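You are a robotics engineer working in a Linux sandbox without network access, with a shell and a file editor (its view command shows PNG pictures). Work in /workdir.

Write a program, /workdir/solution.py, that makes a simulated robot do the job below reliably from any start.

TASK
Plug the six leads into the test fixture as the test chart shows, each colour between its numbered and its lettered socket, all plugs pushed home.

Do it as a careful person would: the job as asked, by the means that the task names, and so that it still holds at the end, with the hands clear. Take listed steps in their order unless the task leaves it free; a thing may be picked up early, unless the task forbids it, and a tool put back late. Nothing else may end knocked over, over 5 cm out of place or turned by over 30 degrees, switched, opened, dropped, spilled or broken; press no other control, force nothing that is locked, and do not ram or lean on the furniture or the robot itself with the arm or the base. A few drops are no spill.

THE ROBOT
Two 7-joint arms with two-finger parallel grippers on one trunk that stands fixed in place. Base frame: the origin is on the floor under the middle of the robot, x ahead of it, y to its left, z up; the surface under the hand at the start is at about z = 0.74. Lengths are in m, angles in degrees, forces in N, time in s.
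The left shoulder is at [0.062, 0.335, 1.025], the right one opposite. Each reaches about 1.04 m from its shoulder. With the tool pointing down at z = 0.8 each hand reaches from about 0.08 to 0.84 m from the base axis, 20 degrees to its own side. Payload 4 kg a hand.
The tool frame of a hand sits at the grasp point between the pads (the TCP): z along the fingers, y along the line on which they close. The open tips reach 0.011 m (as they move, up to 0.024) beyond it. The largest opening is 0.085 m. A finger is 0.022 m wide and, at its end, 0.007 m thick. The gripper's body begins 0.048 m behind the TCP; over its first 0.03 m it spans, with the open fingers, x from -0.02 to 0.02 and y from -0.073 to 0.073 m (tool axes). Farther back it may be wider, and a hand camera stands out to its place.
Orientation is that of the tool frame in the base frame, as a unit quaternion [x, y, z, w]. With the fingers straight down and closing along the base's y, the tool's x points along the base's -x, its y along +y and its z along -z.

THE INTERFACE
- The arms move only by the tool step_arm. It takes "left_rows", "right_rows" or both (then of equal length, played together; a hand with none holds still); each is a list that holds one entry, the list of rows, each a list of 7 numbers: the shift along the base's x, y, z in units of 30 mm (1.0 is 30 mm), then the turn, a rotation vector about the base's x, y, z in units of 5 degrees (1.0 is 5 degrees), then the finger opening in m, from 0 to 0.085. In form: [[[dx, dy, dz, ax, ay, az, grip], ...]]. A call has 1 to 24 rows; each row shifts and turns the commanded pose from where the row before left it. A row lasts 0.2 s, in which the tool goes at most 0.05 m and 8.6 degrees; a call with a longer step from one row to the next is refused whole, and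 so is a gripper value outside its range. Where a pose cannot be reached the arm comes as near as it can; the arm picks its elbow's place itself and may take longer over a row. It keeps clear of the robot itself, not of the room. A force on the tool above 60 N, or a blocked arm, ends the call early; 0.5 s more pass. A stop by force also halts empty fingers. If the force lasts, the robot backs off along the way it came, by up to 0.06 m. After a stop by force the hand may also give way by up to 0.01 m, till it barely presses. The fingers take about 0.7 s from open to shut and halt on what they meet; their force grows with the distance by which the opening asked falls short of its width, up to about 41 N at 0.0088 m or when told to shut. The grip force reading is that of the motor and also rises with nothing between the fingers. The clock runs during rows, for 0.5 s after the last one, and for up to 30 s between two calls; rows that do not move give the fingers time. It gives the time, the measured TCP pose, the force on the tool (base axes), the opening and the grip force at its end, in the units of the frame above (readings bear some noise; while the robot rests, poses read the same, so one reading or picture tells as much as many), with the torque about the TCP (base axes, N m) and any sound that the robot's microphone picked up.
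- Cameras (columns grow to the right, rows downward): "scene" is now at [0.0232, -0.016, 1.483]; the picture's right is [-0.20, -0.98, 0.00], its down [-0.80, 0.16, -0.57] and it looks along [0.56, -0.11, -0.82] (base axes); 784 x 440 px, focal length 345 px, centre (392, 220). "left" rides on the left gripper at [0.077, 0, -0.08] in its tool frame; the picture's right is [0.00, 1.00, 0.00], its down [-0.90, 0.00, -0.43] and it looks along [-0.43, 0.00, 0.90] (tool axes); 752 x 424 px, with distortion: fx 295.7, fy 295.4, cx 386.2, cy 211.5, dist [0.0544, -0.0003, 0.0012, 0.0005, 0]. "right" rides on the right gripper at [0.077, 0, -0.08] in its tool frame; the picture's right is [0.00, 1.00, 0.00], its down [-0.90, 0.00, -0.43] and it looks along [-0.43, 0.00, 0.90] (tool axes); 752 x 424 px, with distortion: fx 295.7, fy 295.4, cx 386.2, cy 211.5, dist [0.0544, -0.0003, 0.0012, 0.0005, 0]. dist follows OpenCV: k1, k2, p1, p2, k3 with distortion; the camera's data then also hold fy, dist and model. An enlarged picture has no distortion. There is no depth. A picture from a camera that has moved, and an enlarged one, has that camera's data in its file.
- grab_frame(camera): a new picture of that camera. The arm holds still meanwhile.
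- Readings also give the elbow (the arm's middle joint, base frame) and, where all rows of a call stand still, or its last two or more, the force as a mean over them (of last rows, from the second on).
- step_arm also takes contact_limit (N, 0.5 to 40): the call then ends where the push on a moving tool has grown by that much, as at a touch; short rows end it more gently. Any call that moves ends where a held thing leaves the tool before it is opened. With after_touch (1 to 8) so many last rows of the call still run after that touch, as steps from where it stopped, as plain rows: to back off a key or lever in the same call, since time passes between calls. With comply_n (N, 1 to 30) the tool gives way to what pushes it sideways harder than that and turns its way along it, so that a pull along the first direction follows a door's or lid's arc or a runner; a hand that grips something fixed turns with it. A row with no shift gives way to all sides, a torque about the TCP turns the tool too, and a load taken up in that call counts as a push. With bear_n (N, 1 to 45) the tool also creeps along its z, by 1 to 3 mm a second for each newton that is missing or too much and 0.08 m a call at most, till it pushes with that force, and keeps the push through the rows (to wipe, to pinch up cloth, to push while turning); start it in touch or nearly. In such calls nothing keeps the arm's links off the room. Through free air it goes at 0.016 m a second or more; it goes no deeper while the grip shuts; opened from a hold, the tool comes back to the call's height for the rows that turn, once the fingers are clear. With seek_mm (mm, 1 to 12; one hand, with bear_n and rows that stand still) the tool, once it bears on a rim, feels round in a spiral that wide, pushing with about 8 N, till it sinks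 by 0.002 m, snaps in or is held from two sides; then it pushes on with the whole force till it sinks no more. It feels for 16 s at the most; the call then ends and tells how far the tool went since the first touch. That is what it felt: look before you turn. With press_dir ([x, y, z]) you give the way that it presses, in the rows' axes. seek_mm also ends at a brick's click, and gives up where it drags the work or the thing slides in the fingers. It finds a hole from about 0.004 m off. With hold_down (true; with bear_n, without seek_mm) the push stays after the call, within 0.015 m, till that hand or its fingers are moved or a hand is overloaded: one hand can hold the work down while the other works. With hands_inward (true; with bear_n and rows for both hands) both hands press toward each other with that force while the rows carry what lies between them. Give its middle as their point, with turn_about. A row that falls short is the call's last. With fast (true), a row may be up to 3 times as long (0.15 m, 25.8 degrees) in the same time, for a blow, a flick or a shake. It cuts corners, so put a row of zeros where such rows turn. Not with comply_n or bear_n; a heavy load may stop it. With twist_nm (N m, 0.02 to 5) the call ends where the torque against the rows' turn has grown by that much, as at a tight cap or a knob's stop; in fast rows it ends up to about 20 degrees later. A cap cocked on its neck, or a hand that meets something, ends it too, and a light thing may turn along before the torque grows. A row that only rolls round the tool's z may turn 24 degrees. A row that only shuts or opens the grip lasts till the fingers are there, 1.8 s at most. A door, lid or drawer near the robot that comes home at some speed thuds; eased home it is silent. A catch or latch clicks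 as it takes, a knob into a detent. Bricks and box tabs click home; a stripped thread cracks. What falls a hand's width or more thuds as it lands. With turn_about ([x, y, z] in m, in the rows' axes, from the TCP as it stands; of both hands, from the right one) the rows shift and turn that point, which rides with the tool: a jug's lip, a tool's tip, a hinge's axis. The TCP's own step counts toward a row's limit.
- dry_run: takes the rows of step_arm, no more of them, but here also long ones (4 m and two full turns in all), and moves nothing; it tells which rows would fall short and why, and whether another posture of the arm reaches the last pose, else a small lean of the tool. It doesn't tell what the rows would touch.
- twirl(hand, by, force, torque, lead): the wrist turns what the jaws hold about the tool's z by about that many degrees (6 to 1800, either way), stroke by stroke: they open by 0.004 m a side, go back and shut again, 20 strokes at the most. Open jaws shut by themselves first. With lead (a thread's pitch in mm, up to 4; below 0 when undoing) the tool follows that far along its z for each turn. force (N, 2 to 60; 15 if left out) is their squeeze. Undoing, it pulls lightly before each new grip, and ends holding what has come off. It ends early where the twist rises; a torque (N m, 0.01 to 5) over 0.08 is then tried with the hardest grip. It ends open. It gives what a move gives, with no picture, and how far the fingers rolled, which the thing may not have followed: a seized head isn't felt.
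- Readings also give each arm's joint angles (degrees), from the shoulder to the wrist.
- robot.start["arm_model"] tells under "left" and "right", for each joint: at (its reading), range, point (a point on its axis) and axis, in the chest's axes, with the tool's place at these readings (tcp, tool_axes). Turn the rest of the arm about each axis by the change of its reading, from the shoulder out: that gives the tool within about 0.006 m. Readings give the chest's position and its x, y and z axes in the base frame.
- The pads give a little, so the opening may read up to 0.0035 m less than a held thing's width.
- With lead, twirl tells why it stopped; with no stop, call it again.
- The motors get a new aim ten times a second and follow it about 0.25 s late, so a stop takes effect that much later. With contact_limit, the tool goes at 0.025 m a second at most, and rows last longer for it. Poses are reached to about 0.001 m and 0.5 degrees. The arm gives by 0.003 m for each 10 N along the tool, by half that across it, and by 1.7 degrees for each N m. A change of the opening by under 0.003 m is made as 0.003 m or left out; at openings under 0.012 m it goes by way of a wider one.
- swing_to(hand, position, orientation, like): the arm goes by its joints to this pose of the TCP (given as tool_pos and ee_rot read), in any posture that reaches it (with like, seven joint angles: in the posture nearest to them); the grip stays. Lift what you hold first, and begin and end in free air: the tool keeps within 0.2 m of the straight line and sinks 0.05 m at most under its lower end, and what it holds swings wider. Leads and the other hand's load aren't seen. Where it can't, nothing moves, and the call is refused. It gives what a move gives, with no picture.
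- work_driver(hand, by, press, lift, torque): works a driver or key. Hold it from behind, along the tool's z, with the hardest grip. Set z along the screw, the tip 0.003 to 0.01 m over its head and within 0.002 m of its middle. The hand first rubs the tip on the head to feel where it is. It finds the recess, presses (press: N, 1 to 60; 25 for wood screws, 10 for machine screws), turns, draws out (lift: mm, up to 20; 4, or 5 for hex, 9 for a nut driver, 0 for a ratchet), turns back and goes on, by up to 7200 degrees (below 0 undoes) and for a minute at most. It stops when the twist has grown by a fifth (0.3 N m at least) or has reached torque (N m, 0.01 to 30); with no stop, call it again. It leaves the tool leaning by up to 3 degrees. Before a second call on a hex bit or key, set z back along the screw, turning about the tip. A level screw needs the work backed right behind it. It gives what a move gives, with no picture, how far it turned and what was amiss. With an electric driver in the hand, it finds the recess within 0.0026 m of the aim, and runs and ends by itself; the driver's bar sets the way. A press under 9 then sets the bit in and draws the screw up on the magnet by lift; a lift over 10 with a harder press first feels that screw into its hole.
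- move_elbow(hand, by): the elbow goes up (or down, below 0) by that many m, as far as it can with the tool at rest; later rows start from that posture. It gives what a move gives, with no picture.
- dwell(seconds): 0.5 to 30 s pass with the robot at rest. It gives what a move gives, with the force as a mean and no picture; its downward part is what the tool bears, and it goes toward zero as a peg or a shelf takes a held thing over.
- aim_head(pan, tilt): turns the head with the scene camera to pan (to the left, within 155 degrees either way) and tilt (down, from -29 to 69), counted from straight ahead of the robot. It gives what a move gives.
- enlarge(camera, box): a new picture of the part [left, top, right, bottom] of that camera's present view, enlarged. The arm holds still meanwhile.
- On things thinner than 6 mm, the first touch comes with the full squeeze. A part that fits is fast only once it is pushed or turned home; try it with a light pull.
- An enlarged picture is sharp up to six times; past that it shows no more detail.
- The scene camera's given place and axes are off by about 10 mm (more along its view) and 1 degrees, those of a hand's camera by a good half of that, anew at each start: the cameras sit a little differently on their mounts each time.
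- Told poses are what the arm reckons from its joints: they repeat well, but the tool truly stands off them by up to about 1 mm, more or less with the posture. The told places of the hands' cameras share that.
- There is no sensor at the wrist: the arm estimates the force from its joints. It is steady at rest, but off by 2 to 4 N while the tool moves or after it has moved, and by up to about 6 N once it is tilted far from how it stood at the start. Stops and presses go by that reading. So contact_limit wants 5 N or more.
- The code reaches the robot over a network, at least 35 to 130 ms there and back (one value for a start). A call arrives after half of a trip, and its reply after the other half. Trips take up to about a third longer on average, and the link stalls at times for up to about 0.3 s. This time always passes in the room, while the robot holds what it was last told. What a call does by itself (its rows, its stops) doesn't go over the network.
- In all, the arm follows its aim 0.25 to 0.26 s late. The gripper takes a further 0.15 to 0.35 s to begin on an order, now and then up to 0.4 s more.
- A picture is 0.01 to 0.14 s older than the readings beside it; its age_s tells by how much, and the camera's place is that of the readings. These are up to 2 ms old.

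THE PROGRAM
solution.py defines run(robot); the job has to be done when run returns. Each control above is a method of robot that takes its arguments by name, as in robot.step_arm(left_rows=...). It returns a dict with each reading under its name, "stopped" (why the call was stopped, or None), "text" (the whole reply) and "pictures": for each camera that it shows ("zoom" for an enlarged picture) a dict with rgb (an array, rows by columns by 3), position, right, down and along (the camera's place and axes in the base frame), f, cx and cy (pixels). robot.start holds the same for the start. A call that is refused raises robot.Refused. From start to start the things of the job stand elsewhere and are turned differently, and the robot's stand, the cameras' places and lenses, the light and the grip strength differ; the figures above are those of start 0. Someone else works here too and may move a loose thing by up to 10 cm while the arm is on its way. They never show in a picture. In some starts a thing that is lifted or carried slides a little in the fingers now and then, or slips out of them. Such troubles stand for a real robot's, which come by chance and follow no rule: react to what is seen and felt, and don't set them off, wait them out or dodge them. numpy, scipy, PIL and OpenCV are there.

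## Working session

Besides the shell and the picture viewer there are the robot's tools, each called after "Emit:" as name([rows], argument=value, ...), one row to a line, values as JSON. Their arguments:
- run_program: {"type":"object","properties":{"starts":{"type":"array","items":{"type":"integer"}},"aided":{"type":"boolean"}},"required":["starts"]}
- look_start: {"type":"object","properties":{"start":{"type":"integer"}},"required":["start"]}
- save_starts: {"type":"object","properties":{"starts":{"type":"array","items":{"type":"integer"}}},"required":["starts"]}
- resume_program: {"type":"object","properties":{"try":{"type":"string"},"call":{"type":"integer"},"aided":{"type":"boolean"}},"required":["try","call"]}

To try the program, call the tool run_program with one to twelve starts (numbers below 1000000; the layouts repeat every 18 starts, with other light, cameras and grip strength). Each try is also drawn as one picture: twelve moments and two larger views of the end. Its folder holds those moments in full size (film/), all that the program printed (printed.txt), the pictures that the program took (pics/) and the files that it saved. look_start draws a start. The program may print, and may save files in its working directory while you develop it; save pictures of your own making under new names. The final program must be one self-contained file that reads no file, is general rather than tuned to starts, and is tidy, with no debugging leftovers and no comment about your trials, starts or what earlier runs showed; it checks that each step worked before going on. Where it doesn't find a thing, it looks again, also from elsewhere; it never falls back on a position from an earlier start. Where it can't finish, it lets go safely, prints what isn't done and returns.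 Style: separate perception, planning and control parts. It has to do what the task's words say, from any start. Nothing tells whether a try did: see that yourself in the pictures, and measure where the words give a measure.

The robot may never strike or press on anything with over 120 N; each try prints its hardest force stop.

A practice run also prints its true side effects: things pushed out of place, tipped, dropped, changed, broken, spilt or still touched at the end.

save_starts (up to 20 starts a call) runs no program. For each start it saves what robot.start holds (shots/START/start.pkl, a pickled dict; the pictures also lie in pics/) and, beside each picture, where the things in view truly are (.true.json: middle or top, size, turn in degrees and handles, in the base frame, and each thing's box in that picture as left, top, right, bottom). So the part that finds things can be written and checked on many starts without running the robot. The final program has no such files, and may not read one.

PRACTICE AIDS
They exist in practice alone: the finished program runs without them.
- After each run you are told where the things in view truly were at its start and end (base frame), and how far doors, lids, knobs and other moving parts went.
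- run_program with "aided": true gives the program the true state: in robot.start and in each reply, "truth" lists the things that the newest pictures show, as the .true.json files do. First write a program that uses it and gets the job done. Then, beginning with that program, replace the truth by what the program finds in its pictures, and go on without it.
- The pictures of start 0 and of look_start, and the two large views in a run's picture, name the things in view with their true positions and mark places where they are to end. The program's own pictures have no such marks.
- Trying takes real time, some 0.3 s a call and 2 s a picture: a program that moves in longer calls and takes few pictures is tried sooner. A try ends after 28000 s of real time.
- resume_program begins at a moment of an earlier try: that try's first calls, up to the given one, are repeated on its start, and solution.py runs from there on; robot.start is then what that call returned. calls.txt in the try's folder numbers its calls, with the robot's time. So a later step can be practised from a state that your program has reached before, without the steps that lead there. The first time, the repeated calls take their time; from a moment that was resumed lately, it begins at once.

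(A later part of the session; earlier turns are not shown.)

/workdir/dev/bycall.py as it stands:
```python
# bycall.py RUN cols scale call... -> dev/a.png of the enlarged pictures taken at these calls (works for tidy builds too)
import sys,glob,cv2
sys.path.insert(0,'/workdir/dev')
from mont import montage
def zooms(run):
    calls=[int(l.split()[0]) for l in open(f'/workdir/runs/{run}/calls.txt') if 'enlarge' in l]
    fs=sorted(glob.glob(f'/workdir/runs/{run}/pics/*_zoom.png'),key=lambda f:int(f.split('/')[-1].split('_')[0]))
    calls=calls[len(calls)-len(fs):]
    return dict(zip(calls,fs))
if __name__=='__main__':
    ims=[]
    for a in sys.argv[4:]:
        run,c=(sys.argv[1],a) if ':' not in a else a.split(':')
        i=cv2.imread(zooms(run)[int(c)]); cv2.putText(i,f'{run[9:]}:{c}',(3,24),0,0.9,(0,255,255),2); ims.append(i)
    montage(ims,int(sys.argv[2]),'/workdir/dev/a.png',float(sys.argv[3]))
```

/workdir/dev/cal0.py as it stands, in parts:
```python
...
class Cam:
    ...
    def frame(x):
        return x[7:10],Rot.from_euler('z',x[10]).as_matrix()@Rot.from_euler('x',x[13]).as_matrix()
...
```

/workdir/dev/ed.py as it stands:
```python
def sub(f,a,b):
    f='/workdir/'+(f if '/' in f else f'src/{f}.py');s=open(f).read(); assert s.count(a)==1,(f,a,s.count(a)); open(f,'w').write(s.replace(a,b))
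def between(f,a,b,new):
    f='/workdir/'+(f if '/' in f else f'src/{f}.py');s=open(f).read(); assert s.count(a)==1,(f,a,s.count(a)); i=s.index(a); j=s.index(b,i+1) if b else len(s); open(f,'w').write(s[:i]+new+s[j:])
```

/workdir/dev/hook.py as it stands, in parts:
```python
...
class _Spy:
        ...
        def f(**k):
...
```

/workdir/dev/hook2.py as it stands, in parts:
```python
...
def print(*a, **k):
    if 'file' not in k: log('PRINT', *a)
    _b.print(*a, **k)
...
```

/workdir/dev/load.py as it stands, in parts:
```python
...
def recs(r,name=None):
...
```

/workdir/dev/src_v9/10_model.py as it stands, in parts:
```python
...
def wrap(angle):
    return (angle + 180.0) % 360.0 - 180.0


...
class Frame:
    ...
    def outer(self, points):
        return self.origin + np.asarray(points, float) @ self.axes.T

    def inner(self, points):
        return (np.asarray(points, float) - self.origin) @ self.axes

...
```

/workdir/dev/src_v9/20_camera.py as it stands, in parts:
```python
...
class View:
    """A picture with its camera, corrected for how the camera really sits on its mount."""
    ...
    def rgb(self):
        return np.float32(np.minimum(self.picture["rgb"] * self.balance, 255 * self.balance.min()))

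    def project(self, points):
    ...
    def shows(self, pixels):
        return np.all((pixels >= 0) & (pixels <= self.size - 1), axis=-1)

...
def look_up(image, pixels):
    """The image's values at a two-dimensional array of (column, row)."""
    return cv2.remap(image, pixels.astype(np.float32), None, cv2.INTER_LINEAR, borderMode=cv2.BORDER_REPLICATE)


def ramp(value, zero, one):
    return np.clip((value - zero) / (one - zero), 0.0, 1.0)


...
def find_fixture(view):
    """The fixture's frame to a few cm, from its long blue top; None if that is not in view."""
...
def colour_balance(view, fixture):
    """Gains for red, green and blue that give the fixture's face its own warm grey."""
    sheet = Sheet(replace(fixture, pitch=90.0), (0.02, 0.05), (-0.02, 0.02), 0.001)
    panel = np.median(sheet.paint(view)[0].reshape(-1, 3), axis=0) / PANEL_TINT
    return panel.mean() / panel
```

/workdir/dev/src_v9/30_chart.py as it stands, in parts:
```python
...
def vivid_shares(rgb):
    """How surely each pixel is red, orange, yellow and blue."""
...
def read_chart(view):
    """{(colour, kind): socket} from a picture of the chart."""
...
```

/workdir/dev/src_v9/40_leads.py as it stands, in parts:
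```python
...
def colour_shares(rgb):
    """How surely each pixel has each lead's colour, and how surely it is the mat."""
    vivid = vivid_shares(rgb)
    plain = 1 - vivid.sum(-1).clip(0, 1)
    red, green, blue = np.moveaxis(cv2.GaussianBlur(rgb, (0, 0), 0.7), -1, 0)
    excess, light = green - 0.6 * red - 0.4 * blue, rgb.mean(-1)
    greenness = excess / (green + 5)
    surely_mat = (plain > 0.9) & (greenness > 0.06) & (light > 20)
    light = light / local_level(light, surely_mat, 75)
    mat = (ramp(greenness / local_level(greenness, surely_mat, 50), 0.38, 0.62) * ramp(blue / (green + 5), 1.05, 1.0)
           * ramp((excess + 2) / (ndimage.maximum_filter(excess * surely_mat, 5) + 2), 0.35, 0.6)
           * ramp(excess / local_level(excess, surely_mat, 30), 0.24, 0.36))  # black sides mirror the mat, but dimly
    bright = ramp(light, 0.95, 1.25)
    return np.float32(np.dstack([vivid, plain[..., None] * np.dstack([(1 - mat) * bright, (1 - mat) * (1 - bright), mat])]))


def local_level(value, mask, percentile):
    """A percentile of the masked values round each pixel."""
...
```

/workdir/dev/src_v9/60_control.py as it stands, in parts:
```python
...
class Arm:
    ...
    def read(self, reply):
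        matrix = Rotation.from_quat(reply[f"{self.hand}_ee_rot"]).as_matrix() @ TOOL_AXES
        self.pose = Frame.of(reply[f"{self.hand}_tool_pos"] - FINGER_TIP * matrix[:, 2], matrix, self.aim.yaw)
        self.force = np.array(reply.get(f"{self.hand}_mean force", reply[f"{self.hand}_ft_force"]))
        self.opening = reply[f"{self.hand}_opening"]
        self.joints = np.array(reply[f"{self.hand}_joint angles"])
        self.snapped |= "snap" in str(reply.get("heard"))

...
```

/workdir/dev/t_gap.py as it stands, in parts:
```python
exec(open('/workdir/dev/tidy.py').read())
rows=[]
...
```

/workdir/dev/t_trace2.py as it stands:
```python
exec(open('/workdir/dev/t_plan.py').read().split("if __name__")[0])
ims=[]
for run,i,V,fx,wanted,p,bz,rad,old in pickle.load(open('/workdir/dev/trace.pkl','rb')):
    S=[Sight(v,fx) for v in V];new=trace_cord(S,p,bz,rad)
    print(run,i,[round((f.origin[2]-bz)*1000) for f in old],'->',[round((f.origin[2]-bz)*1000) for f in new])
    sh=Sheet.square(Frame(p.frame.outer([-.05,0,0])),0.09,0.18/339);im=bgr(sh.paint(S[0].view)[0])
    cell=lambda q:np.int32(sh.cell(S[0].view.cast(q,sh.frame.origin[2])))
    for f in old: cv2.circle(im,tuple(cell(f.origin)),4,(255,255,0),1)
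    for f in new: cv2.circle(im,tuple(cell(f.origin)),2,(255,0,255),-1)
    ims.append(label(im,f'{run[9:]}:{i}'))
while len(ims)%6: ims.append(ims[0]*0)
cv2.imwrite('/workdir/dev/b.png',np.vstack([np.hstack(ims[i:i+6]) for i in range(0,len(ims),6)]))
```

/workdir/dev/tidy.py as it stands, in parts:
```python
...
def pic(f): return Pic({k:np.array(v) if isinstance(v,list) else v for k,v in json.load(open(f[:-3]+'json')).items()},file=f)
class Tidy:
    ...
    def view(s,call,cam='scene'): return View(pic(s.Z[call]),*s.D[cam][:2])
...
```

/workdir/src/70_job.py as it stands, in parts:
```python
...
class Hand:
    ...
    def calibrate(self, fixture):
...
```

View /workdir/dev/b.png

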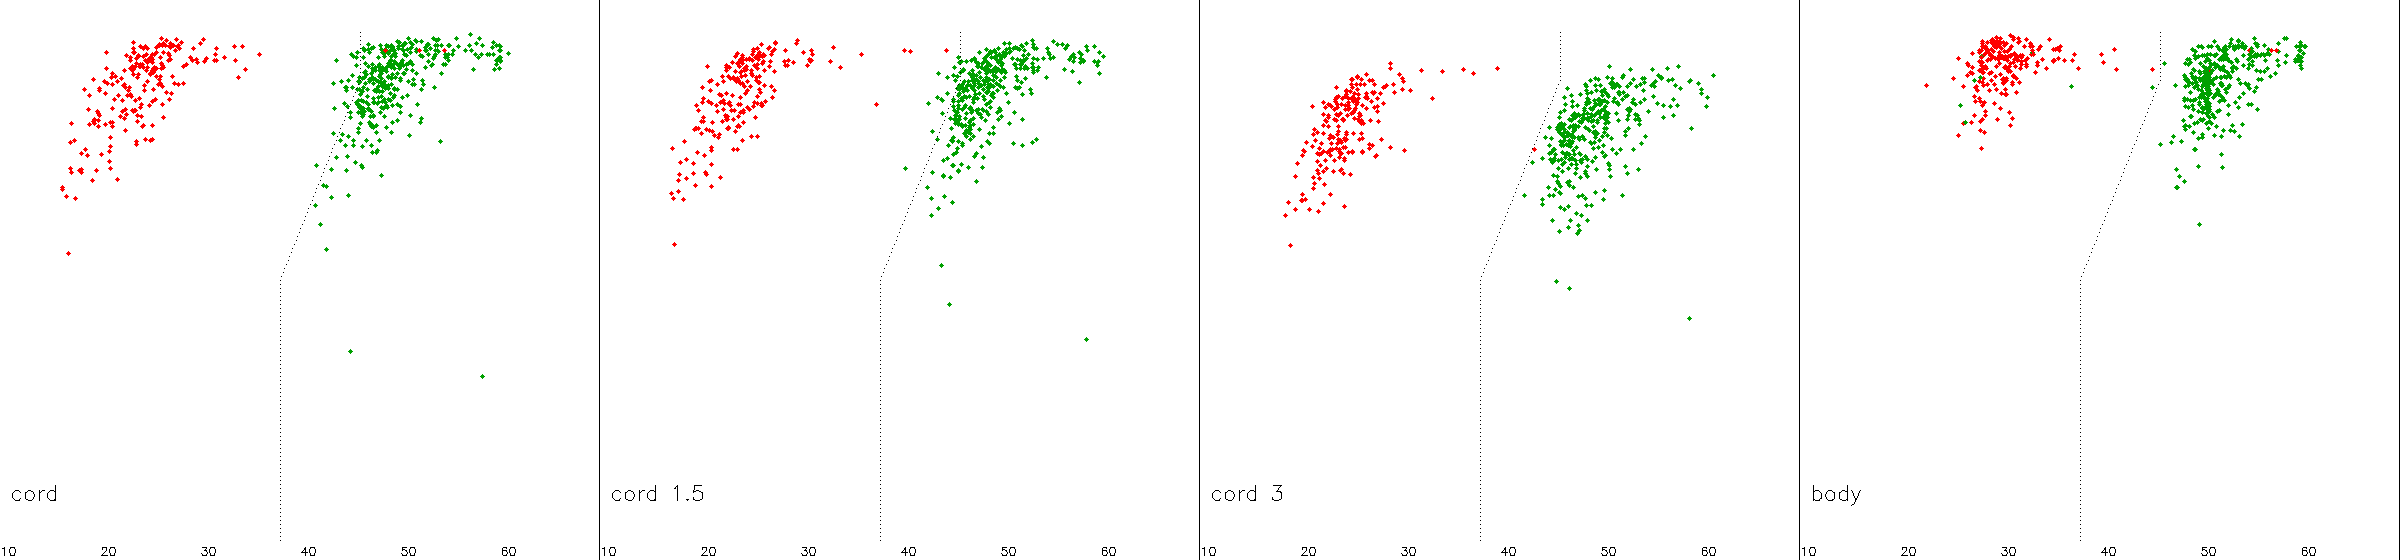

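```bash
cd /workdir/dev; cat > t_hue2.py <<'E'
exec(open('/workdir/dev/t_plan.py').read().split("if __name__")[0])
out=[]
for pre in sys.argv[1:]:
  for d in sorted(glob.glob(f'/workdir/runs/{pre}*')):
    run=d.split('/')[-1];lo=None
    for r in recs(run,'find_clutter,layout'):
        if r[0]=='layout': lo=r[2][0];continue
        (S,p,bz,*rad),_,cl=r[2]
        if p.colour not in('orange','yellow','red'): continue
        pts=np.array([f.origin for f in getattr(cl,'cord',[]) if f.origin[2]-bz<.012 and p.frame.inner(f.origin)[0]<-.03][:5]+[p.frame.outer([-.033,0,0])])
        for cam,s in [('hand',s) for s in S]+[('head',s) for s in lo]:
            v=s.view;rgb=np.float32(np.minimum(v.picture['rgb']*v.balance/v.balance.min(),255));px=v.project(pts);ok=v.shows(px)
            pb=v.project(p.frame.outer([[0,0,.006]]))
            if not ok.any() or not v.shows(pb).all(): continue
            out.append((run,r[1],p.colour,cam,np.median(look_up(rgb,px[ok][None])[0],0),look_up(cv2.GaussianBlur(rgb,(0,0),1.5),pb[None])[0,0]))
pickle.dump(out,open('/workdir/dev/hue.pkl','wb'))
E
time python3 t_hue2.py 033 027 025 021 020; cat > t_hue3.py <<'E'
import pickle,cv2,numpy as np,collections
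out=pickle.load(open('/workdir/dev/hue.pkl','rb'))
ims=[];odd=collections.Counter()
for cam in('hand','head'):
  for k in range(2):
    im=np.full((460,560,3),255,np.uint8)
    for run,c,col,cm,*cs in out:
        if cm!=cam: continue
        h,s,v=cv2.cvtColor(np.float32([[cs[k]]]),cv2.COLOR_RGB2HSV)[0,0];h=(h+180)%360-180
        cv2.circle(im,(int((h+10)*7.5),int(780-3*v)),1,{'orange':(0,0,255),'yellow':(0,160,0),'red':(255,0,0)}[col],-1)
        if col=='orange' and h>38: odd[run,cam,k]+=1
    for v in range(0,256,2):
        cv2.circle(im,(int((38+7*np.clip((v-225)/30,0,1)+10)*7.5),780-3*v),0,(0,0,0),-1);cv2.circle(im,(int(22*7.5),780-3*v),0,(0,0,0),-1)
    for h in range(0,70,10): cv2.putText(im,'|'+str(h),(int((h+10)*7.5),455),0,.4,(0,0,0))
    cv2.putText(im,cam+' '+['cord','body'][k],(10,420),0,.7,(0,0,0));im[:,-1]=0
    ims.append(im)
cv2.imwrite('/workdir/dev/b.png',np.vstack([np.hstack(ims[:2]),np.hstack(ims[2:])]));print(odd)
E
python3 t_hue3.py
```

```text
Counter({('020_start48', 'hand', 1): 4, ('027_start70', 'head', 1): 4, ('020_start36', 'head', 1): 4, ('020_start44', 'head', 1): 4, ('025_start69', 'hand', 0): 3, ('033_start136', 'hand', 1): 3, ('025_start69', 'hand', 1): 3, ('021_start47', 'hand', 1): 3, ('021_start53', 'hand', 1): 3, ('033_start124', 'head', 1): 3, ('025_start67', 'head', 1): 3, ('020_start37', 'head', 1): 3, ('021_start51', 'hand', 1): 2, ('027_start70', 'head', 0): 2, ('020_start36', 'head', 0): 2, ('021_start47', 'head', 1): 2, ('021_start42', 'hand', 0): 1, ('033_start120', 'hand', 1): 1, ('025_start56', 'hand', 1): 1, ('025_start67', 'hand', 1): 1, ('021_start42', 'hand', 1): 1, ('021_start63', 'hand', 1): 1, ('020_start36', 'hand', 1): 1, ('020_start44', 'hand', 1): 1, ('020_start49', 'hand', 1): 1, ('033_start127', 'head', 1):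 1, ('020_start48', 'head', 1): 1})
real	0m48.700s
user	0m41.140s
sys	0m3.730s
```

View /workdir/dev/b.png

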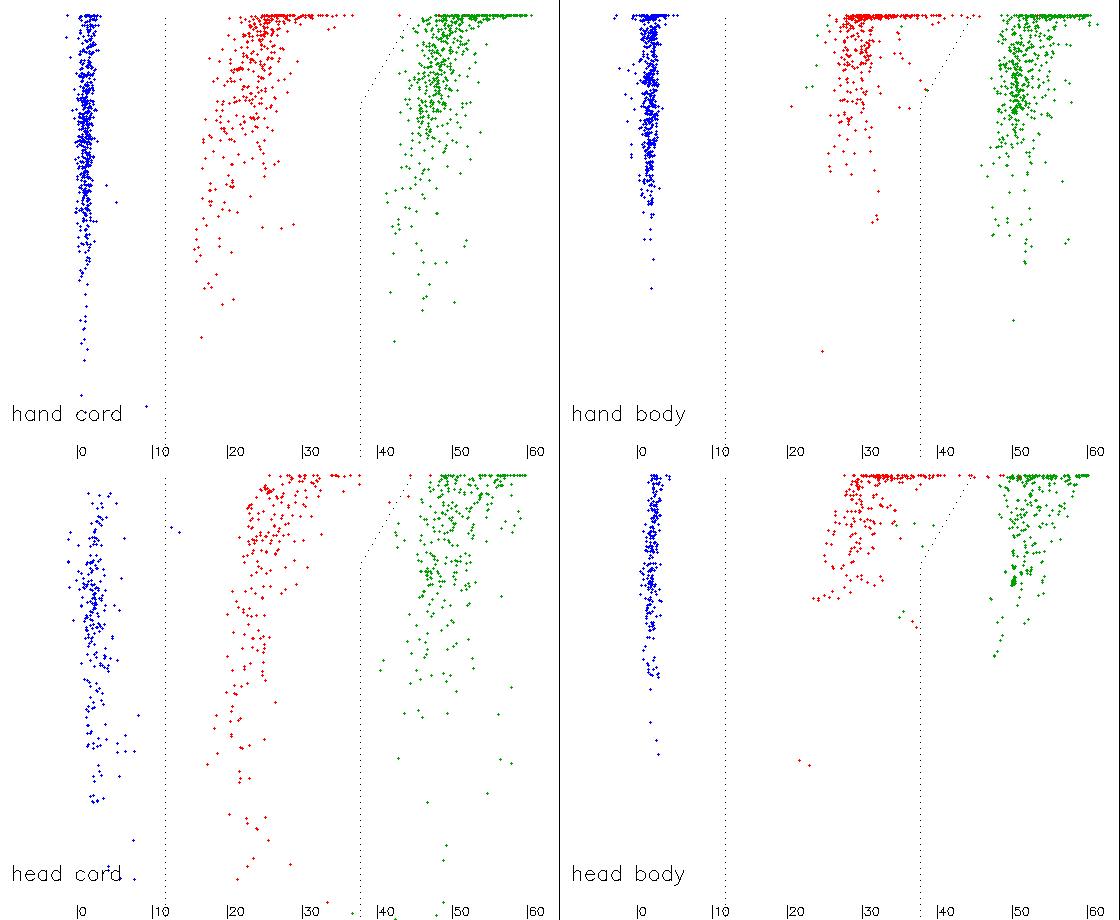

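```bash
cd /workdir/dev; cat > t_hue4.py <<'E'
import pickle,cv2,numpy as np,collections
out=pickle.load(open('/workdir/dev/hue.pkl','rb'))
ims=[]
for cam in('hand','head'):
    im=np.full((700,760,3),255,np.uint8)
    P=lambda g,b:(int(4.2*(g-80)),int(680-3*b))
    for run,c,col,cm,*cs in out:
        if cm!=cam or col=='red': continue
        for k in range(2):
            r,g,b=cs[k]
            if r<250: continue
            cv2.circle(im,P(g,b),2 if k else 1,{'orange':(0,0,255),'yellow':(0,160,0)}[col],1 if k else -1)
            h=cv2.cvtColor(np.float32([[cs[k]]]),cv2.COLOR_RGB2HSV)[0,0,0]
            if col=='orange' and h>43: print(run,c,cm,k,cs[k].round(),round(h))
    for b in range(0,220,2): cv2.circle(im,P(b+(255-b)*46/60,b),0,(0,0,0),-1)
    for g in range(100,260,25): cv2.putText(im,'|'+str(g),(P(g,0)[0],697),0,.4,(0,0,0))
    for b in range(0,220,25): cv2.putText(im,'_'+str(b),(0,P(0,b)[1]),0,.4,(0,0,0))
    im[:,-1]=0;ims.append(im)
cv2.imwrite('/workdir/dev/b.png',np.hstack(ims))
E
python3 t_hue4.py
```

```text
033_start136 108 hand 1 [255. 222. 115.] 46
033_start136 108 hand 1 [255. 238. 118.] 53
025_start69 653 hand 0 [255. 237. 160.] 49
025_start69 653 hand 1 [255. 254. 224.] 59
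025_start69 653 hand 0 [255. 252. 218.] 54
025_start69 653 hand 1 [255. 254. 198.] 59
025_start69 653 hand 0 [255. 245. 184.] 52
025_start69 653 hand 1 [255. 255. 241.] 60
021_start42 219 hand 0 [255. 215. 113.] 43
021_start42 219 hand 1 [255. 240. 120.] 54
021_start51 349 hand 1 [254. 240. 199.] 44
021_start53 148 hand 1 [255. 216.  96.] 45
020_start48 148 hand 1 [255. 212. 100.] 44
027_start70 145 head 1 [254. 224. 114.] 47
027_start70 145 head 1 [254. 235. 123.] 51
027_start70 188 head 1 [254. 218. 106.] 45
027_start70 188 head 1 [255. 223. 111.] 47
020_start36 118 head 0 [255. 235. 161.] 47
020_start36 118 head 1 [255. 233. 132.] 49
020_start36 118 head 0 [255. 229. 154.] 45
020_start36 118 head 1 [255. 231. 129.] 49
020_start36 189 head 1 [255. 215.  99.] 45
020_start36 189 head 1 [255. 216.  99.] 45
020_start37 106 head 1 [255. 213. 104.] 43
```

View /workdir/dev/b.png

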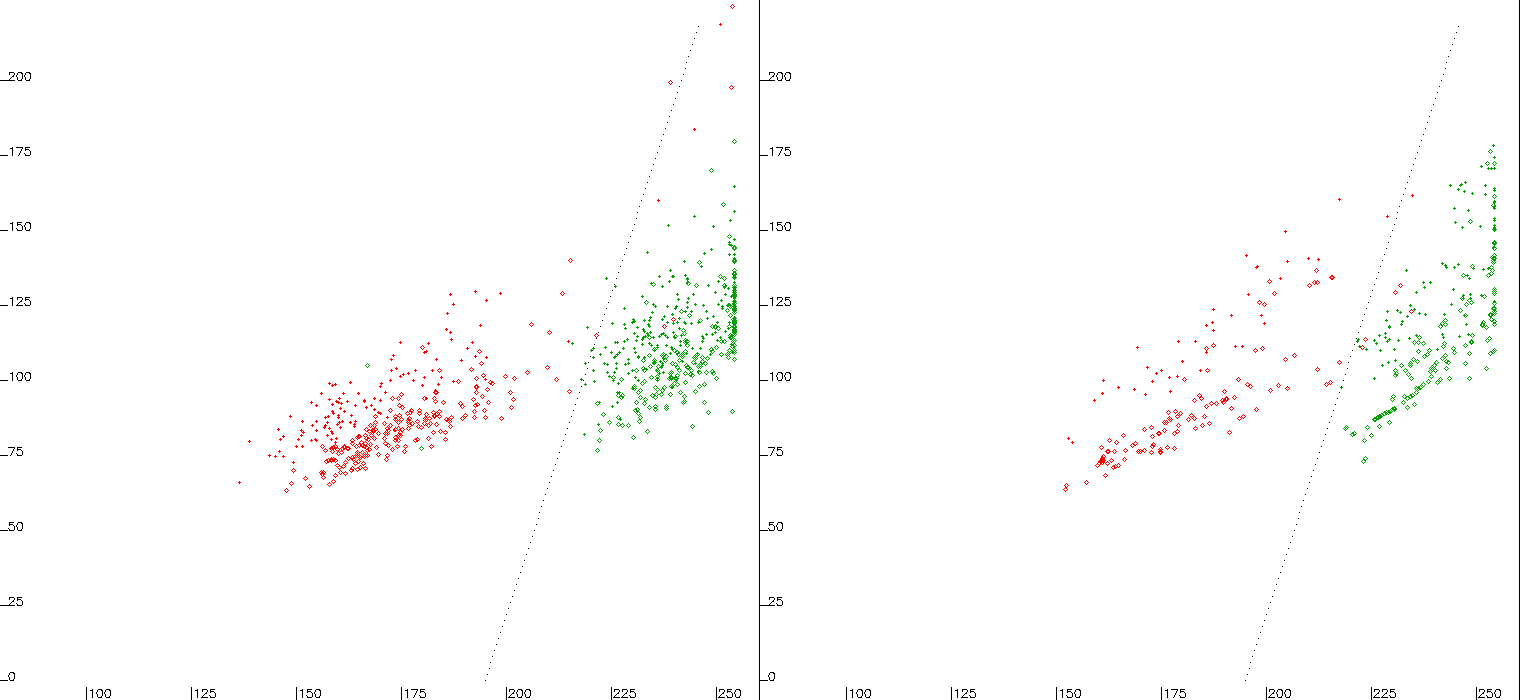

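```bash
cd /workdir/dev; python3 - <<'E'
s=open('t_hue2.py').read()
s=s.replace("if p.colour not in('orange','yellow','red'): continue","if p.colour not in('orange','yellow'): continue")
s=s.replace("            out.append((run","            red,green,blue=np.moveaxis(cv2.GaussianBlur(rgb,(0,0),.7),-1,0);m=((green-.6*red-.4*blue)/(green+5)>.06)&(vivid_shares(rgb).sum(-1)<.1);lv=look_up(local_level(rgb.mean(-1),m,75),pb[None])[0,0]\n            out.append((run")
s=s.replace("pb[None])[0,0]))","pb[None])[0,0],np.median(rgb[...,1]),lv))")
open('t_hue5.py','w').write(s.replace('hue.pkl','hue5.pkl'))
E
python3 t_hue5.py 033 027 025 021 020; cat > t_hue6.py <<'E'
import pickle,cv2,numpy as np,collections
out=pickle.load(open('/workdir/dev/hue5.pkl','rb'))
ims=[]
for ref in (0,1):
  for cam in('hand','head'):
    im=np.full((450,700,3),255,np.uint8)
    P=lambda h,l:(int(15*(h-18)),int(430-3.2*(l-60)))
    for run,c,col,cm,a,b,*refs in out:
        if cm!=cam: continue
        for k,x in enumerate((a,b)):
            if x[0]<250: continue
            h=cv2.cvtColor(np.float32([[x]]),cv2.COLOR_RGB2HSV)[0,0,0]
            cv2.circle(im,P(h,refs[ref]),2 if k else 1,{'orange':(0,0,255),'yellow':(0,160,0)}[col],1 if k else -1)
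    for h in range(20,65,5): cv2.putText(im,'|'+str(h),(P(h,0)[0],447),0,.4,(0,0,0))
    for b in range(60,200,20): cv2.putText(im,'_'+str(b),(0,P(0,b)[1]),0,.4,(0,0,0))
    cv2.putText(im,cam+[' median G',' local light'][ref],(50,20),0,.6,(0,0,0))
    im[:,-1]=0;im[-1]=0;ims.append(im)
cv2.imwrite('/workdir/dev/b.png',np.vstack([np.hstack(ims[:2]),np.hstack(ims[2:])]))
E
python3 t_hue6.py
```

```text
(no output)
```

View /workdir/dev/b.png

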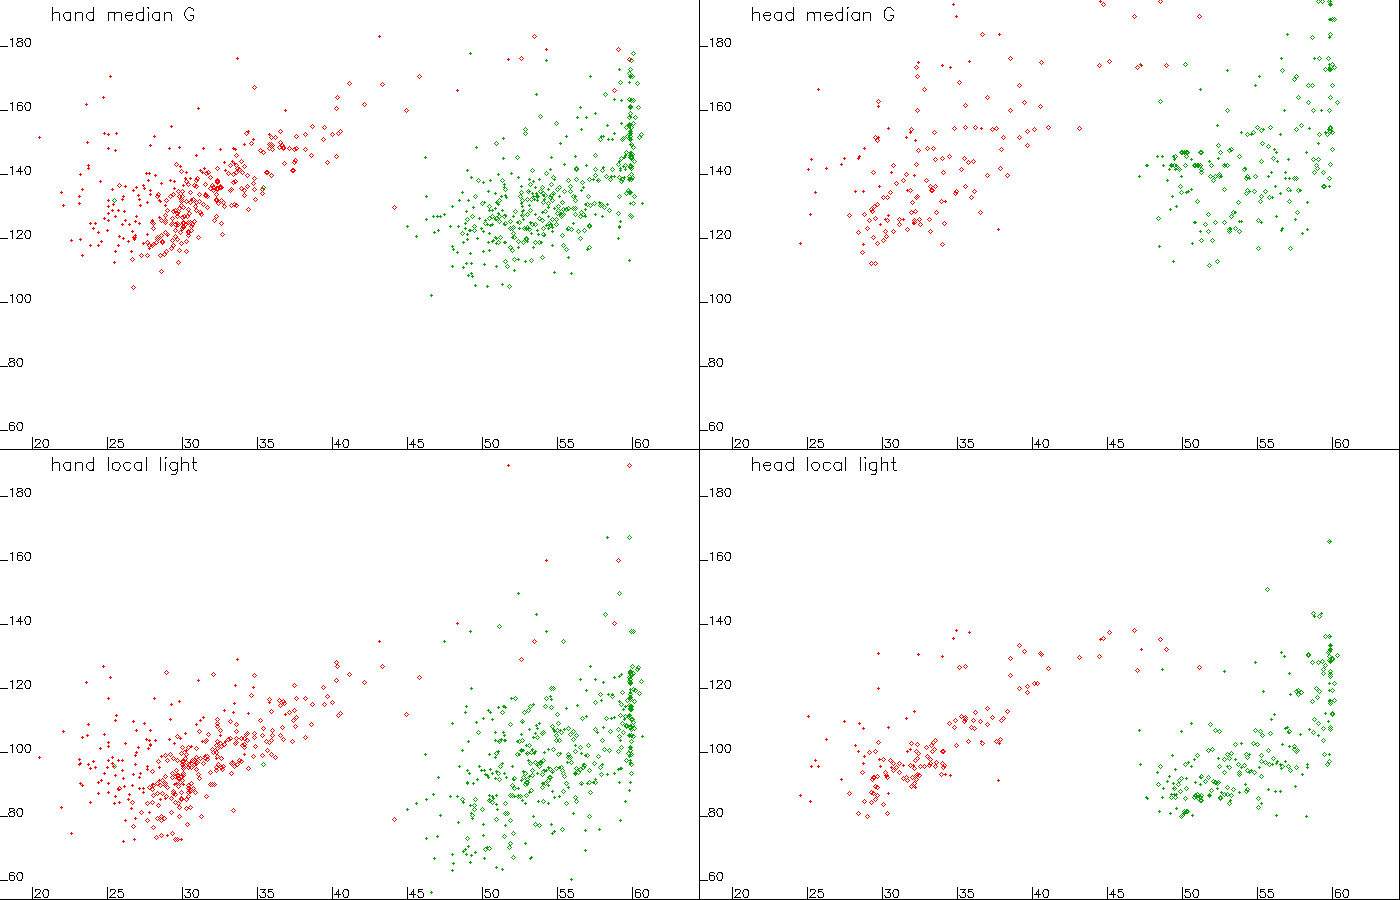

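```bash
cd /workdir/dev
cat t_chart.py | head -20; sed -n 1,16p ../src/30_chart.py; sed -n 32,106p ../src/30_chart.py; grep -n "\.rgb\|balance" ../src/*.py | grep -v "^../src/30_chart"; cat load.py | head -40
```

```text
from load import *
import load
orig=load.read_glyphs;ims=[]
def rg(inks,al):
    shapes=[np.array([[d=="#" for d in row] for row in GLYPHS[c].split()],np.uint8) for c in al]
    known=np.array([glyph_pattern(np.kron(s,np.ones((8,8),np.uint8))) for s in shapes]);S=np.array([glyph_pattern(i) for i in inks])@known.T
    r,c=linear_sum_assignment(S,maximize=True);best=S[r,c].sum();alt=[]
    for i in range(6):
        T=S.copy();T[i,c[i]]=-9;a,b=linear_sum_assignment(T,maximize=True);alt.append(best-T[a,b].sum())
    print('   ',np.round(S[r,c],2),'margin',np.round(alt,2),(S.argmax(1)==c).all());ims.extend(np.pad(i*255,4) for i in inks)
    return orig(inks,al)
load.read_glyphs=rg
for s in (4,11,13,16,3,14):
    for n,c,o,T in recs(f'007_start{s}','chart'):
        v=o[2];v.balance=v.balance*PANEL_TINT/PANEL_TINT.mean();print(s,np.percentile(v.rgb[200:380,280:450].reshape(-1,3),65,axis=0))
        try:print(''.join(f'{k[0]}{x} ' for k,x in read_chart(v).items()))
        except Setback as e:print(e)
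montage(ims,24,'dev/m1.png',2)

# ======================================================================================
# Perception: colours and the chart
# ======================================================================================

HUES = {"red": (-25, 12), "orange": (12, 38), "yellow": (38, 72), "blue": (200, 250)}


def vivid_shares(rgb):
    """How surely each pixel is red, orange, yellow and blue."""
    hue, saturation, value = cv2.split(cv2.cvtColor(rgb, cv2.COLOR_RGB2HSV))
    hue -= 8 * ramp(value, 130, 230) * ramp(hue, 12, 38)  # overexposed orange tends to yellow
    vivid = ramp(saturation, 0.22, 0.36) * ramp(saturation * value, 14, 26)
    return np.stack([vivid * ramp(np.abs(wrap(hue - (low + high) / 2)) - (high - low) / 2, 2, -2)
                     for low, high in HUES.values()], -1)

        if found:
            bars.append(max(found, key=lambda bar: bar[0])[1])
    return np.array(bars, np.float32)


def glyph_pattern(ink):
    left, top, width, height = cv2.boundingRect(ink)
    pattern = cv2.resize(ink[top:top + height, left:left + width].astype(np.float32), (16, 24),
                         interpolation=cv2.INTER_AREA)
    pattern = cv2.GaussianBlur(pattern, (0, 0), 1.0).ravel()
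    pattern -= pattern.mean()
    return pattern / (np.linalg.norm(pattern) + 1e-9)


GLYPHS = {  # bold, narrow type
    "1": "...## ..### ##### ..### ..### ..### ..### ..### ..###",
    "2": ".###. ##.## ##.## ...## ..### .###. ###.. ##... #####",
    "3": ".###. ##.## ##.## ...## ..##. ...## ##.## ##.## .###.",
    "4": "..##. ..##. .###. .###. #.##. #.##. ##### ..##. ..##.",
    "5": "##### ##... ##... ##### ##.## ...## ##.## ##.## .###.",
    "6": ".###. ##.## ##... ####. ##### ##.## ##.## ##.## .###.",
    "A": ".###. .###. .###. .#.#. .#.#. ##.## ##### ##.## ##.##",
    "B": "####. ##### ##.## ##### ####. ##.## ##.## ##### ####.",
    "C": ".###. ##.## ##.## ##.## ##... ##... ##.## ##.## .###.",
    "D": "####. ##### ##.## ##.## ##.## ##.## ##.## ##### ####.",
    "E": "##### ##### ##... ##... ##### ##... ##... ##### #####",
    "F": "##### ##### ##... ##### ##### ##... ##... ##... ##...",
}


def read_glyphs(inks, alphabet):
    """The characters of an alphabet, each used once, in the order of these inked shapes."""
    shapes = [np.array([[dot == "#" for dot in row] for row in GLYPHS[c].split()], np.uint8) for c in alphabet]
    known = np.array([glyph_pattern(np.kron(shape, np.ones((8, 8), np.uint8))) for shape in shapes])
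    seen = np.array([glyph_pattern(ink) for ink in inks])
    rows, columns = linear_sum_assignment(seen @ known.T, maximize=True)
    if (seen @ known.T)[rows, columns].min() < 0.4:
        raise Setback("the chart's characters are unclear")
    return [alphabet[column] for column in columns]


def read_chart(view):
    """{(colour, kind): socket} from a picture of the chart."""
    rgb = view.rgb
    bars = chart_bars(rgb)
    lengths = [np.linalg.norm(right - left) for left, right in bars]
    bars = sorted((bar for bar, length in zip(bars, lengths) if abs(length / np.median(lengths) - 1) < 0.15),
                  key=lambda bar: bar[0, 1])
    if len(bars) < 3:
        raise Setback("the chart's bars are not in view")
    drop = 300 * np.linalg.norm(bars[-1].mean(0) - bars[0].mean(0)) / np.median(lengths)
    corners = np.float32([(x, 300 + y) for y in (-drop / 2, drop / 2) for x in (100, 400)])
    flat = cv2.warpPerspective(rgb, cv2.getPerspectiveTransform(np.vstack([bars[0], bars[-1]]), corners), (500, 600))
    paper = np.percentile(flat[250:350, 100:400].mean(-1), 75)
    ink = cv2.morphologyEx((flat.max(-1) < 0.5 * paper).astype(np.uint8), cv2.MORPH_OPEN, np.ones((3, 3)))
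    sides = []
    for middle, alphabet in ((65, NUMBERS), (435, LETTERS)):
        boxes = sorted((top, left, width, height) for left, top, width, height, area, column, _ in blobs(ink).astype(int)
                       if abs(column - middle) < 14 and 28 < height < 52 and 0.2 < width / height < 0.8
                       and area > 0.45 * width * height)
        if len(boxes) < 6:
            raise Setback("the chart does not show six rows")
        boxes = min((boxes[i:i + 6] for i in range(len(boxes) - 5)), key=lambda six: np.diff(six, axis=0)[:, 0].std())
        signs = read_glyphs([ink[top:top + height, left:left + width] for top, left, width, height in boxes], alphabet)
        sides.append((signs, [top + height / 2 for top, _, _, height in boxes]))
    (numbers, left_rows), (letters, right_rows) = sides
    bar_rgb = np.float32([[np.median(flat[row - 2:row + 3, 150:350], axis=(0, 1))
                           for row in np.mean([left_rows, right_rows], axis=0).astype(int)]])
    vivid, light = vivid_shares(bar_rgb)[0], ramp(bar_rgb[0].mean(-1) / paper, 0.3, 0.7)
    shares = np.c_[vivid, (1 - vivid.max(-1))[:, None] * np.c_[light, 1 - light]]
    if sorted(shares.argmax(-1)) != list(range(6)):
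        raise Setback("the chart's colours are unclear")
    return {(COLOURS[colour], kind): socket for colour, *sockets in zip(shares.argmax(-1), numbers, letters)
            for kind, socket in zip(KINDS, sockets)}

../src/20_camera.py:9:    def __init__(self, picture, mount=np.zeros(6), balance=np.ones(3)):
../src/20_camera.py:11:        self.picture, self.balance = picture, balance
../src/20_camera.py:20:        return np.float32(np.minimum(self.picture["rgb"] * self.balance, 255 * self.balance.min()))
../src/20_camera.py:78:        return look_up(view.rgb, pixels), view.shows(pixels)
../src/20_camera.py:197:def colour_balance(view, fixture):
../src/40_leads.py:44:        self.shares = colour_shares(view.rgb)
../src/60_control.py:137:        self.mount, self.balance = np.zeros(6), np.ones(3)
../src/60_control.py:144:        return View(self.whole, self.mount, self.balance)
../src/60_control.py:155:        return View(reply["pictures"]["zoom"], self.mount, self.balance)
../src/70_job.py:36:                self.camera.balance = colour_balance(View(pictures[0], mount), found)
../src/70_job.py:253:                self.head.balance = colour_balance(View(view.picture, mount), fixture)
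import pickle,sys,glob,time,os
exec(''.join(open(f).read() for f in sorted(glob.glob('/workdir/src/*.py'))))
sys.path.insert(0,'/workdir/dev');from mont import montage
np.set_printoptions(precision=4,suppress=True,linewidth=170)
def _f(fr): return 'None' if fr is None else f"({fr.origin[0]*1000:.1f} {fr.origin[1]*1000:.1f} {fr.origin[2]*1000:.1f} | {fr.yaw:.1f} {fr.pitch:.1f} {fr.roll:.1f})"
fmt=_f
def fp(p): return 'None' if p is None else f"{p.colour} {p.kind} {_f(p.frame)} q{p.quality:.2f}"
class Pic(dict):
    def __missing__(s,k):
        if k!='rgb':raise KeyError(k)
        s['rgb']=cv2.imread(s['file'])[...,::-1].copy();return s['rgb']
def rundir(r): return f'/workdir/runs/{r}'
def recs(r,name=None):
    d=rundir(r);files=sorted((f for f in glob.glob(d+'/pics/*.png') if not os.path.basename(f).startswith('000')),key=lambda f:int(os.path.basename(f).split('_')[0]))
    def un(o):
        if isinstance(o,dict):
            if '__c' in o:
                x=object.__new__(globals()[o['__c']]);x.__dict__.update({k:un(v) for k,v in o.items() if k!='__c'});return x
            if 'along' in o and 'n' in o: return Pic(o,file=files[o['n']] if o['n']<len(files) else None)
            return {k:un(v) for k,v in o.items()}
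        if isinstance(o,(list,tuple,set)):return type(o)(un(v) for v in o)
        return o
    with open(d+'/rec.pkl','rb') as f:
        while True:
            try:n,c,o,t=pickle.load(f)
            except EOFError:return
            if name is None or n==name or n in name.split(','): yield n,c,un(o),{x['name']:x for x in t or []}
def bgr(a): return np.clip(a,0,255).astype(np.uint8)[...,::-1].copy()
def label(i,t): cv2.putText(i,str(t),(3,15),0,0.5,(0,0,0),3);cv2.putText(i,str(t),(3,15),0,0.5,(0,255,255),1);return i
```

```bash
cd /workdir/dev; cat > t_hue7.py <<'E'
from load import *
import load
orig=load.vivid_shares;got=[]
def vs(rgb,*a,**k):
    if rgb.shape[0]==1: got.append(rgb[0].copy())
    return orig(rgb,*a,**k)
load.vivid_shares=vs
rows=[];charts=set()
for d in sorted(glob.glob('/workdir/runs/0[23]*')):
    run=d.split('/')[-1]
    if not os.path.exists(d+'/rec.pkl') or run[:3] not in('020','021','025','027','033'): continue
    for n,c,o,T in recs(run,'chart'):
        v=[x for x in (o if isinstance(o,(list,tuple)) else [o]) if isinstance(x,View)][0];v.balance=v.balance/v.balance.min()
        try: ch=read_chart(v)
        except Setback as e: print(run,e);continue
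        charts.add(tuple(sorted(ch.items())))
        order=list(dict.fromkeys(k[0] for k in ch));hsv=cv2.cvtColor(got[-1][None],cv2.COLOR_RGB2HSV)[0]
        rows.append([hsv[order.index(c)][[0,2]] for c in('red','orange','yellow')])
        break
rows=np.array(rows);rows[...,0]=wrap(rows[...,0]);print(len(rows),len(charts))
print(np.percentile(rows,[0,5,50,95,100],axis=0).round(1).reshape(5,-1))
E
timeout 500 python3 t_hue7.py
```

```text
Traceback (most recent call last):
  File "/workdir/dev/t_hue7.py", line 20, in <module>
    rows=np.array(rows);rows[...,0]=wrap(rows[...,0]);print(len(rows),len(charts))
                                         ~~~~^^^^^^^
IndexError: index 0 is out of bounds for axis 0 with size 0
```

```bash
cd /workdir/dev; grep -n "rec(" hook*.py | head -20; cat build.sh; cat tidy.py | head -60
```

```text
#!/bin/bash
cd /workdir
if [ "$1" = final ]; then cat src/*.py > solution.py; else cat src/*.py dev/hook.py dev/hook2.py > solution.py; fi
python3 -m pyflakes solution.py 2>/dev/null; (cd /tmp && python3 -c "exec(open('/workdir/solution.py').read())") && wc -l solution.py
# offline view of a run without recorder: T=Tidy('028_start117'); T.view(call), T.layout(call,wanted), T.planner(seated)
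exec(open('/workdir/dev/load.py').read())
import json
from bycall import zooms
def pic(f): return Pic({k:np.array(v) if isinstance(v,list) else v for k,v in json.load(open(f[:-3]+'json')).items()},file=f)
class Tidy:
    def __init__(s,run):
        s.run=run;s.Z=zooms(run);s.calls=sorted(s.Z);c=f'/workdir/runs/{run}/tidy.pkl'
        if not os.path.exists(c):
            g=lambda n:[pic(f) for f in sorted(glob.glob(f'/workdir/runs/{run}/pics/0??_{n}.png'))[1:]]
            z=[pic(s.Z[k]) for k in s.calls[:4]]
            _,fx,_=calibrate([z[0]],find_fixture(View(g('scene')[0])),[.03,.03,.003,3.]);D={}
            for h in HANDS:
                m,fx,e=calibrate(g(h),fx,[.015,.015,.003,1.5]);D[h]=m,colour_balance(View(g(h)[0],m),fx),fx.origin,fx.yaw
            fx=Frame(np.mean([D[h][2] for h in HANDS],0),np.mean([D[h][3] for h in HANDS]))
            m,fx,e=calibrate([z[2]],fx,[.0005,.0005,.0005,.1]);b=colour_balance(View(z[2],m),fx);D['scene']=m,b,fx.origin,fx.yaw
            D['edge']=find_mat_edge(Sight(View(z[3],m,b),fx),fx);D['chart']=read_chart(View(z[1],m,b))
            pickle.dump(D,open(c,'wb'))
        s.D=pickle.load(open(c,'rb'));s.fx={k:Frame(*s.D[k][2:]) for k in (*HANDS,'scene')}
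        s.start=pickle.load(open(f'/workdir/shots/{int(run.split("start")[1])%18}/start.pkl','rb'))
    def view(s,call,cam='scene'): return View(pic(s.Z[call]),*s.D[cam][:2])
    def sight(s,call,cam='scene'): return Sight(s.view(call,cam),s.fx[cam],s.D['edge'] if cam=='scene' else -np.inf)
    def layout(s,call,wanted): return Layout([s.sight(call+1),s.sight(call+2)],s.fx['scene'],s.D['edge'],set(wanted))
    def planner(s,seated): return Planner({h:Reach(s.start,h) for h in HANDS},s.fx['scene'],s.D['chart'],{n:HOME for n in seated})
def N(t): return [({'r':'red','o':'orange','y':'yellow','b':'blue','w':'white','k':'black'}[x[0]],TWO_PIN if x[1]=='T' else BARREL) for x in t.split()]
def over(sight,plug,half=150,col=(0,255,255)):
    im=bgr(sight.view.rgb)
    for part in [BODY[plug.kind],SLEEVE,*PINS[plug.kind]]:
        cv2.polylines(im,[cv2.convexHull(np.int32(sight.view.project(plug.frame.outer(part))))],True,col,1)
    x,y=np.int32(sight.view.project(plug.frame.origin));im=cv2.copyMakeBorder(im,half,half,half,half,0)
    return cv2.resize(im[y:y+2*half,x:x+2*half],(300,300))
```

```bash
cd /workdir/dev; python3 - <<'E'
exec(open('/workdir/dev/ed.py').read())
sub('20_camera','''np.minimum(self.picture["rgb"] * self.balance, 255 * self.balance.min())''','''np.minimum(self.picture["rgb"] * self.balance / self.balance.min(), 255)''')
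E
cat > t_hue7.py <<'E'
exec(open('/workdir/dev/tidy.py').read())
orig=vivid_shares;got=[]
def vivid_shares(rgb,*a,**k):
    if rgb.shape[0]==1: got.append(rgb[0].copy())
    return orig(rgb,*a,**k)
rows=[];charts=set();cf='/workdir/dev/headbal.pkl';B=pickle.load(open(cf,'rb')) if os.path.exists(cf) else {}
for d in sorted(glob.glob('/workdir/runs/0[23]*')):
    run=d.split('/')[-1]
    if run[:3] not in('020','021','025','027','028','033'): continue
    Z=zooms(run);z=[pic(Z[k]) for k in sorted(Z)[:2]]
    if run not in B:
        m,fx,_=calibrate([z[0]],find_fixture(View(pic(sorted(glob.glob(d+'/pics/0??_scene.png'))[1]))),[.03,.03,.003,3.]);B[run]=colour_balance(View(z[0],m),fx)
    try: ch=read_chart(View(z[1],balance=B[run]))
    except Setback as e: print(run,e);continue
    charts.add(tuple(sorted(ch.items())))
    order=list(dict.fromkeys(k[0] for k in ch));hsv=cv2.cvtColor(got[-1][None],cv2.COLOR_RGB2HSV)[0]
    rows.append([hsv[order.index(c)][[0,2]] for c in('red','orange','yellow')])
pickle.dump(B,open(cf,'wb'))
rows=np.array(rows);rows[...,0]=wrap(rows[...,0]);print(len(rows),len(charts))
print(np.percentile(rows,[0,5,50,95,100],axis=0).round(1).reshape(5,-1))
print(sorted([tuple(r[1].round()) for r in rows])[-8:],sorted([tuple(r[2].round()) for r in rows])[:8])
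E
timeout 550 python3 t_hue7.py
```

```text
72 1
[[  0.5 154.7  20.1 181.8  48.2 189.4]
 [  0.9 166.3  21.3 189.5  49.  196. ]
 [  1.3 197.5  23.3 222.   50.7 227.8]
 [  1.8 230.1  27.3 254.4  54.3 255. ]
 [  2.1 250.9  29.9 255.   60.1 255. ]]
[(np.float32(26.0), np.float32(255.0)), (np.float32(26.0), np.float32(255.0)), (np.float32(27.0), np.float32(223.0)), (np.float32(27.0), np.float32(233.0)), (np.float32(27.0), np.float32(254.0)), (np.float32(27.0), np.float32(255.0)), (np.float32(28.0), np.float32(249.0)), (np.float32(30.0), np.float32(255.0))] [(np.float32(48.0), np.float32(189.0)), (np.float32(48.0), np.float32(223.0)), (np.float32(48.0), np.float32(231.0)), (np.float32(49.0), np.float32(196.0)), (np.float32(49.0), np.float32(199.0)), (np.float32(49.0), np.float32(216.0)), (np.float32(49.0), np.float32(219.0)), (np.float32(49.0), np.float32(223.0))]
```

```bash
cd /workdir/dev; python3 - <<'E'
exec(open('/workdir/dev/ed.py').read())
sub('30_chart','"orange": (12, 38), "yellow": (38, 72), "blue": (200, 250)}','"orange": (12, 37), "yellow": (37, 75), "blue": (200, 255)}')
sub('30_chart','''def vivid_shares(rgb):
    """How surely each pixel is red, orange, yellow and blue."""''','''def vivid_shares(rgb, glare=0.0):
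    """How surely each pixel is red, orange, yellow and blue; `glare` goes from 0 in plain light to 1 in very strong light."""''')
sub('30_chart',"hue -= 8 * ramp(value, 130, 230) * ramp(hue, 12, 38)","hue -= (4 + 11 * glare) * ramp(value, 235, 252) * ramp(np.abs(hue - 50), 38, 12)")
sub('40_leads',"""    vivid = vivid_shares(rgb)
    plain = 1 - vivid.sum(-1).clip(0, 1)
""","""    plain = 1 - vivid_shares(rgb).sum(-1).clip(0, 1)
""")
sub('40_leads',"    light = light / local_level(light, surely_mat, 75)\n","    mat_light = local_level(light, surely_mat, 75)\n")
sub('40_leads',"    bright = ramp(light, 0.95, 1.25)\n","    vivid, bright = vivid_shares(rgb, ramp(mat_light, 90, 135)), ramp(light / mat_light, 0.95, 1.25)\n")
E
./build.sh; python3 t_trace2.py | grep 134; cat > t_hue8.py <<'E'
from load import *
# recorded head layouts (first two of each start) with old (src_v9) and new colours: plug qualities
OLD={};exec(''.join(open(f).read() for f in sorted(glob.glob('/workdir/dev/src_v9/*.py'))),OLD)
for run in sys.argv[1:]:
    n,c,lo,T=next(recs(run,'layout'));S,fx,edge,wanted=lo[:4]
    res=[]
    for M in (OLD,globals()):
        V=[M['View'](s.view.picture) for s in S]
        for v,s in zip(V,S): v.__dict__.update(s.view.__dict__)
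        f=M['Frame'](fx.origin,fx.yaw)
        res.append(M['Layout']([M['Sight'](v,f,edge) for v in V],f,edge,set(wanted)).plugs)
    a,b=res
    print(run,' '.join(f"{n[0][:3]}{n[1][0]} {a[n].quality if n in a else 0:.2f}>{b[n].quality if n in b else 0:.2f}"+('!' if n in a and n in b and np.linalg.norm(a[n].frame.origin-b[n].frame.origin)>.004 else '') for n in sorted(wanted) if n not in a or n not in b or abs(a[n].quality-b[n].quality)>.025 or np.linalg.norm(a[n].frame.origin-b[n].frame.origin)>.004),'min',round(min(p.quality for p in b.values()),2))
E
timeout 500 python3 t_hue8.py 027_start70 020_start36 020_start44 033_start124 025_start67 020_start37 033_start134 033_start135 033_start136 025_start69 027_start91 021_start42 033_start120 033_start153
```

```text
2339 solution.py
033_start134 7 [6, 6, 5, 4, 4] -> [6, 5, 4, 2, 2, 2, 2, 2]
033_start134 8 [5, 5, 5, 5, 5] -> [5, 4, 3, 2, 2, 2, 2, 3]
033_start134 9 [5, 4, 3, 2, 3] -> [5, 4, 3, 2, 2, 2, 2, 2]
033_start134 10 [2, 2, 7, 13, 18, 25, 33, 42, 52, 62] -> [6, 5, 4, 3, 2, 2, 2, 2, 2, 2, 2, 2, 2, 2, 2]
033_start134 18 [8, 9, 9, 7, 4, 2, 2, 2, 2, 2] -> [5, 4, 4, 4, 3, 2, 2, 3, 4, 4, 5, 5, 4, 2, 2]
033_start134 19 [8, 8, 6] -> [6, 5, 2, 2, 2, 2, 2, 3, 3, 2, 2, 2, 2, 2]
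033_start134 20 [6, 4, 2] -> [6, 5, 2, 2, 2, 2, 2, 2, 2, 2, 2, 2, 2, 2]
033_start134 21 [5, 2, 2] -> [5, 2, 2, 2, 2, 2, 2, 2, 2, 2, 2, 2, 2]
033_start134 22 [8, 10, 16, 25, 35, 44, 54, 63, 73, 83] -> [6, 8, 8, 6, 4, 2, 2, 3, 5, 5, 4, 2, 2, 4, 8]
033_start134 23 [16, 25, 35, 45, 55] -> [6, 6, 6, 5, 2, 2, 2, 2, 2, 2, 2, 2, 2, 4, 7]
033_start134 24 [16, 25, 35, 45, 55] -> [6, 8, 8, 6, 4, 2, 2, 2, 2, 2, 2, 2, 3, 6, 8]
033_start134 26 [5, 4, 2, 2, 3, 5, 7, 8, 8, 8] -> [6, 6, 6, 5, 4, 2, 2, 2, 2, 2, 2, 2, 3, 5, 8]
033_start134 27 [2, 2, 9, 17, 24, 32, 42, 52, 62] -> [5, 5, 5, 5, 4, 2, 2, 2, 2, 2, 2, 2]
033_start134 28 [2, 2, 10, 17, 24, 32, 41, 51, 61] -> [6, 5, 3, 2, 2, 2, 2, 2, 2, 2, 2, 2]
033_start134 29 [6, 5, 4, 2, 2, 3, 5, 6, 7, 7, 7] -> [5, 4, 2, 2, 2, 2, 2, 2, 3, 4, 5, 5, 4, 2, 2]
033_start134 30 [2, 2, 7, 11, 16, 23, 32, 41, 51, 61] -> [6, 6, 5, 4, 4, 3, 2, 2, 2, 2, 2]
033_start134 31 [2, 2, 7, 12, 16, 24, 32, 41, 51, 61] -> [6, 6, 4, 4, 4, 3, 2, 2, 2, 2, 2]
027_start70 blut 0.71>0.93 orab 0.55>0.73 orat 0.69>0.93 min 0.73
020_start36 orab 0.52>0.67 orat 0.82>0.92 yelb 0.90>0.77 yelt 0.93>0.91 min 0.67
020_start44 yelb 0.65>0.61 min 0.61
033_start124 orab 0.59>0.61 orat 0.82>0.79 min 0.61
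025_start67  min 0.79
020_start37 blub 0.66>0.69 blut 0.65>0.91 orab 0.72>0.76 orat 0.82>0.86 yelb 0.80>0.77 yelt 0.86>0.89 min 0.66
033_start134  min 0.78
033_start135 orab 0.93>0.90 yelb 0.87>0.90 min 0.61
033_start136 yelb 0.76>0.73 min 0.73
025_start69 orab 0.93>0.89 min 0.78
027_start91  min 0.7
021_start42  min 0.76
033_start120  min 0.74
033_start153  min 0.7
```

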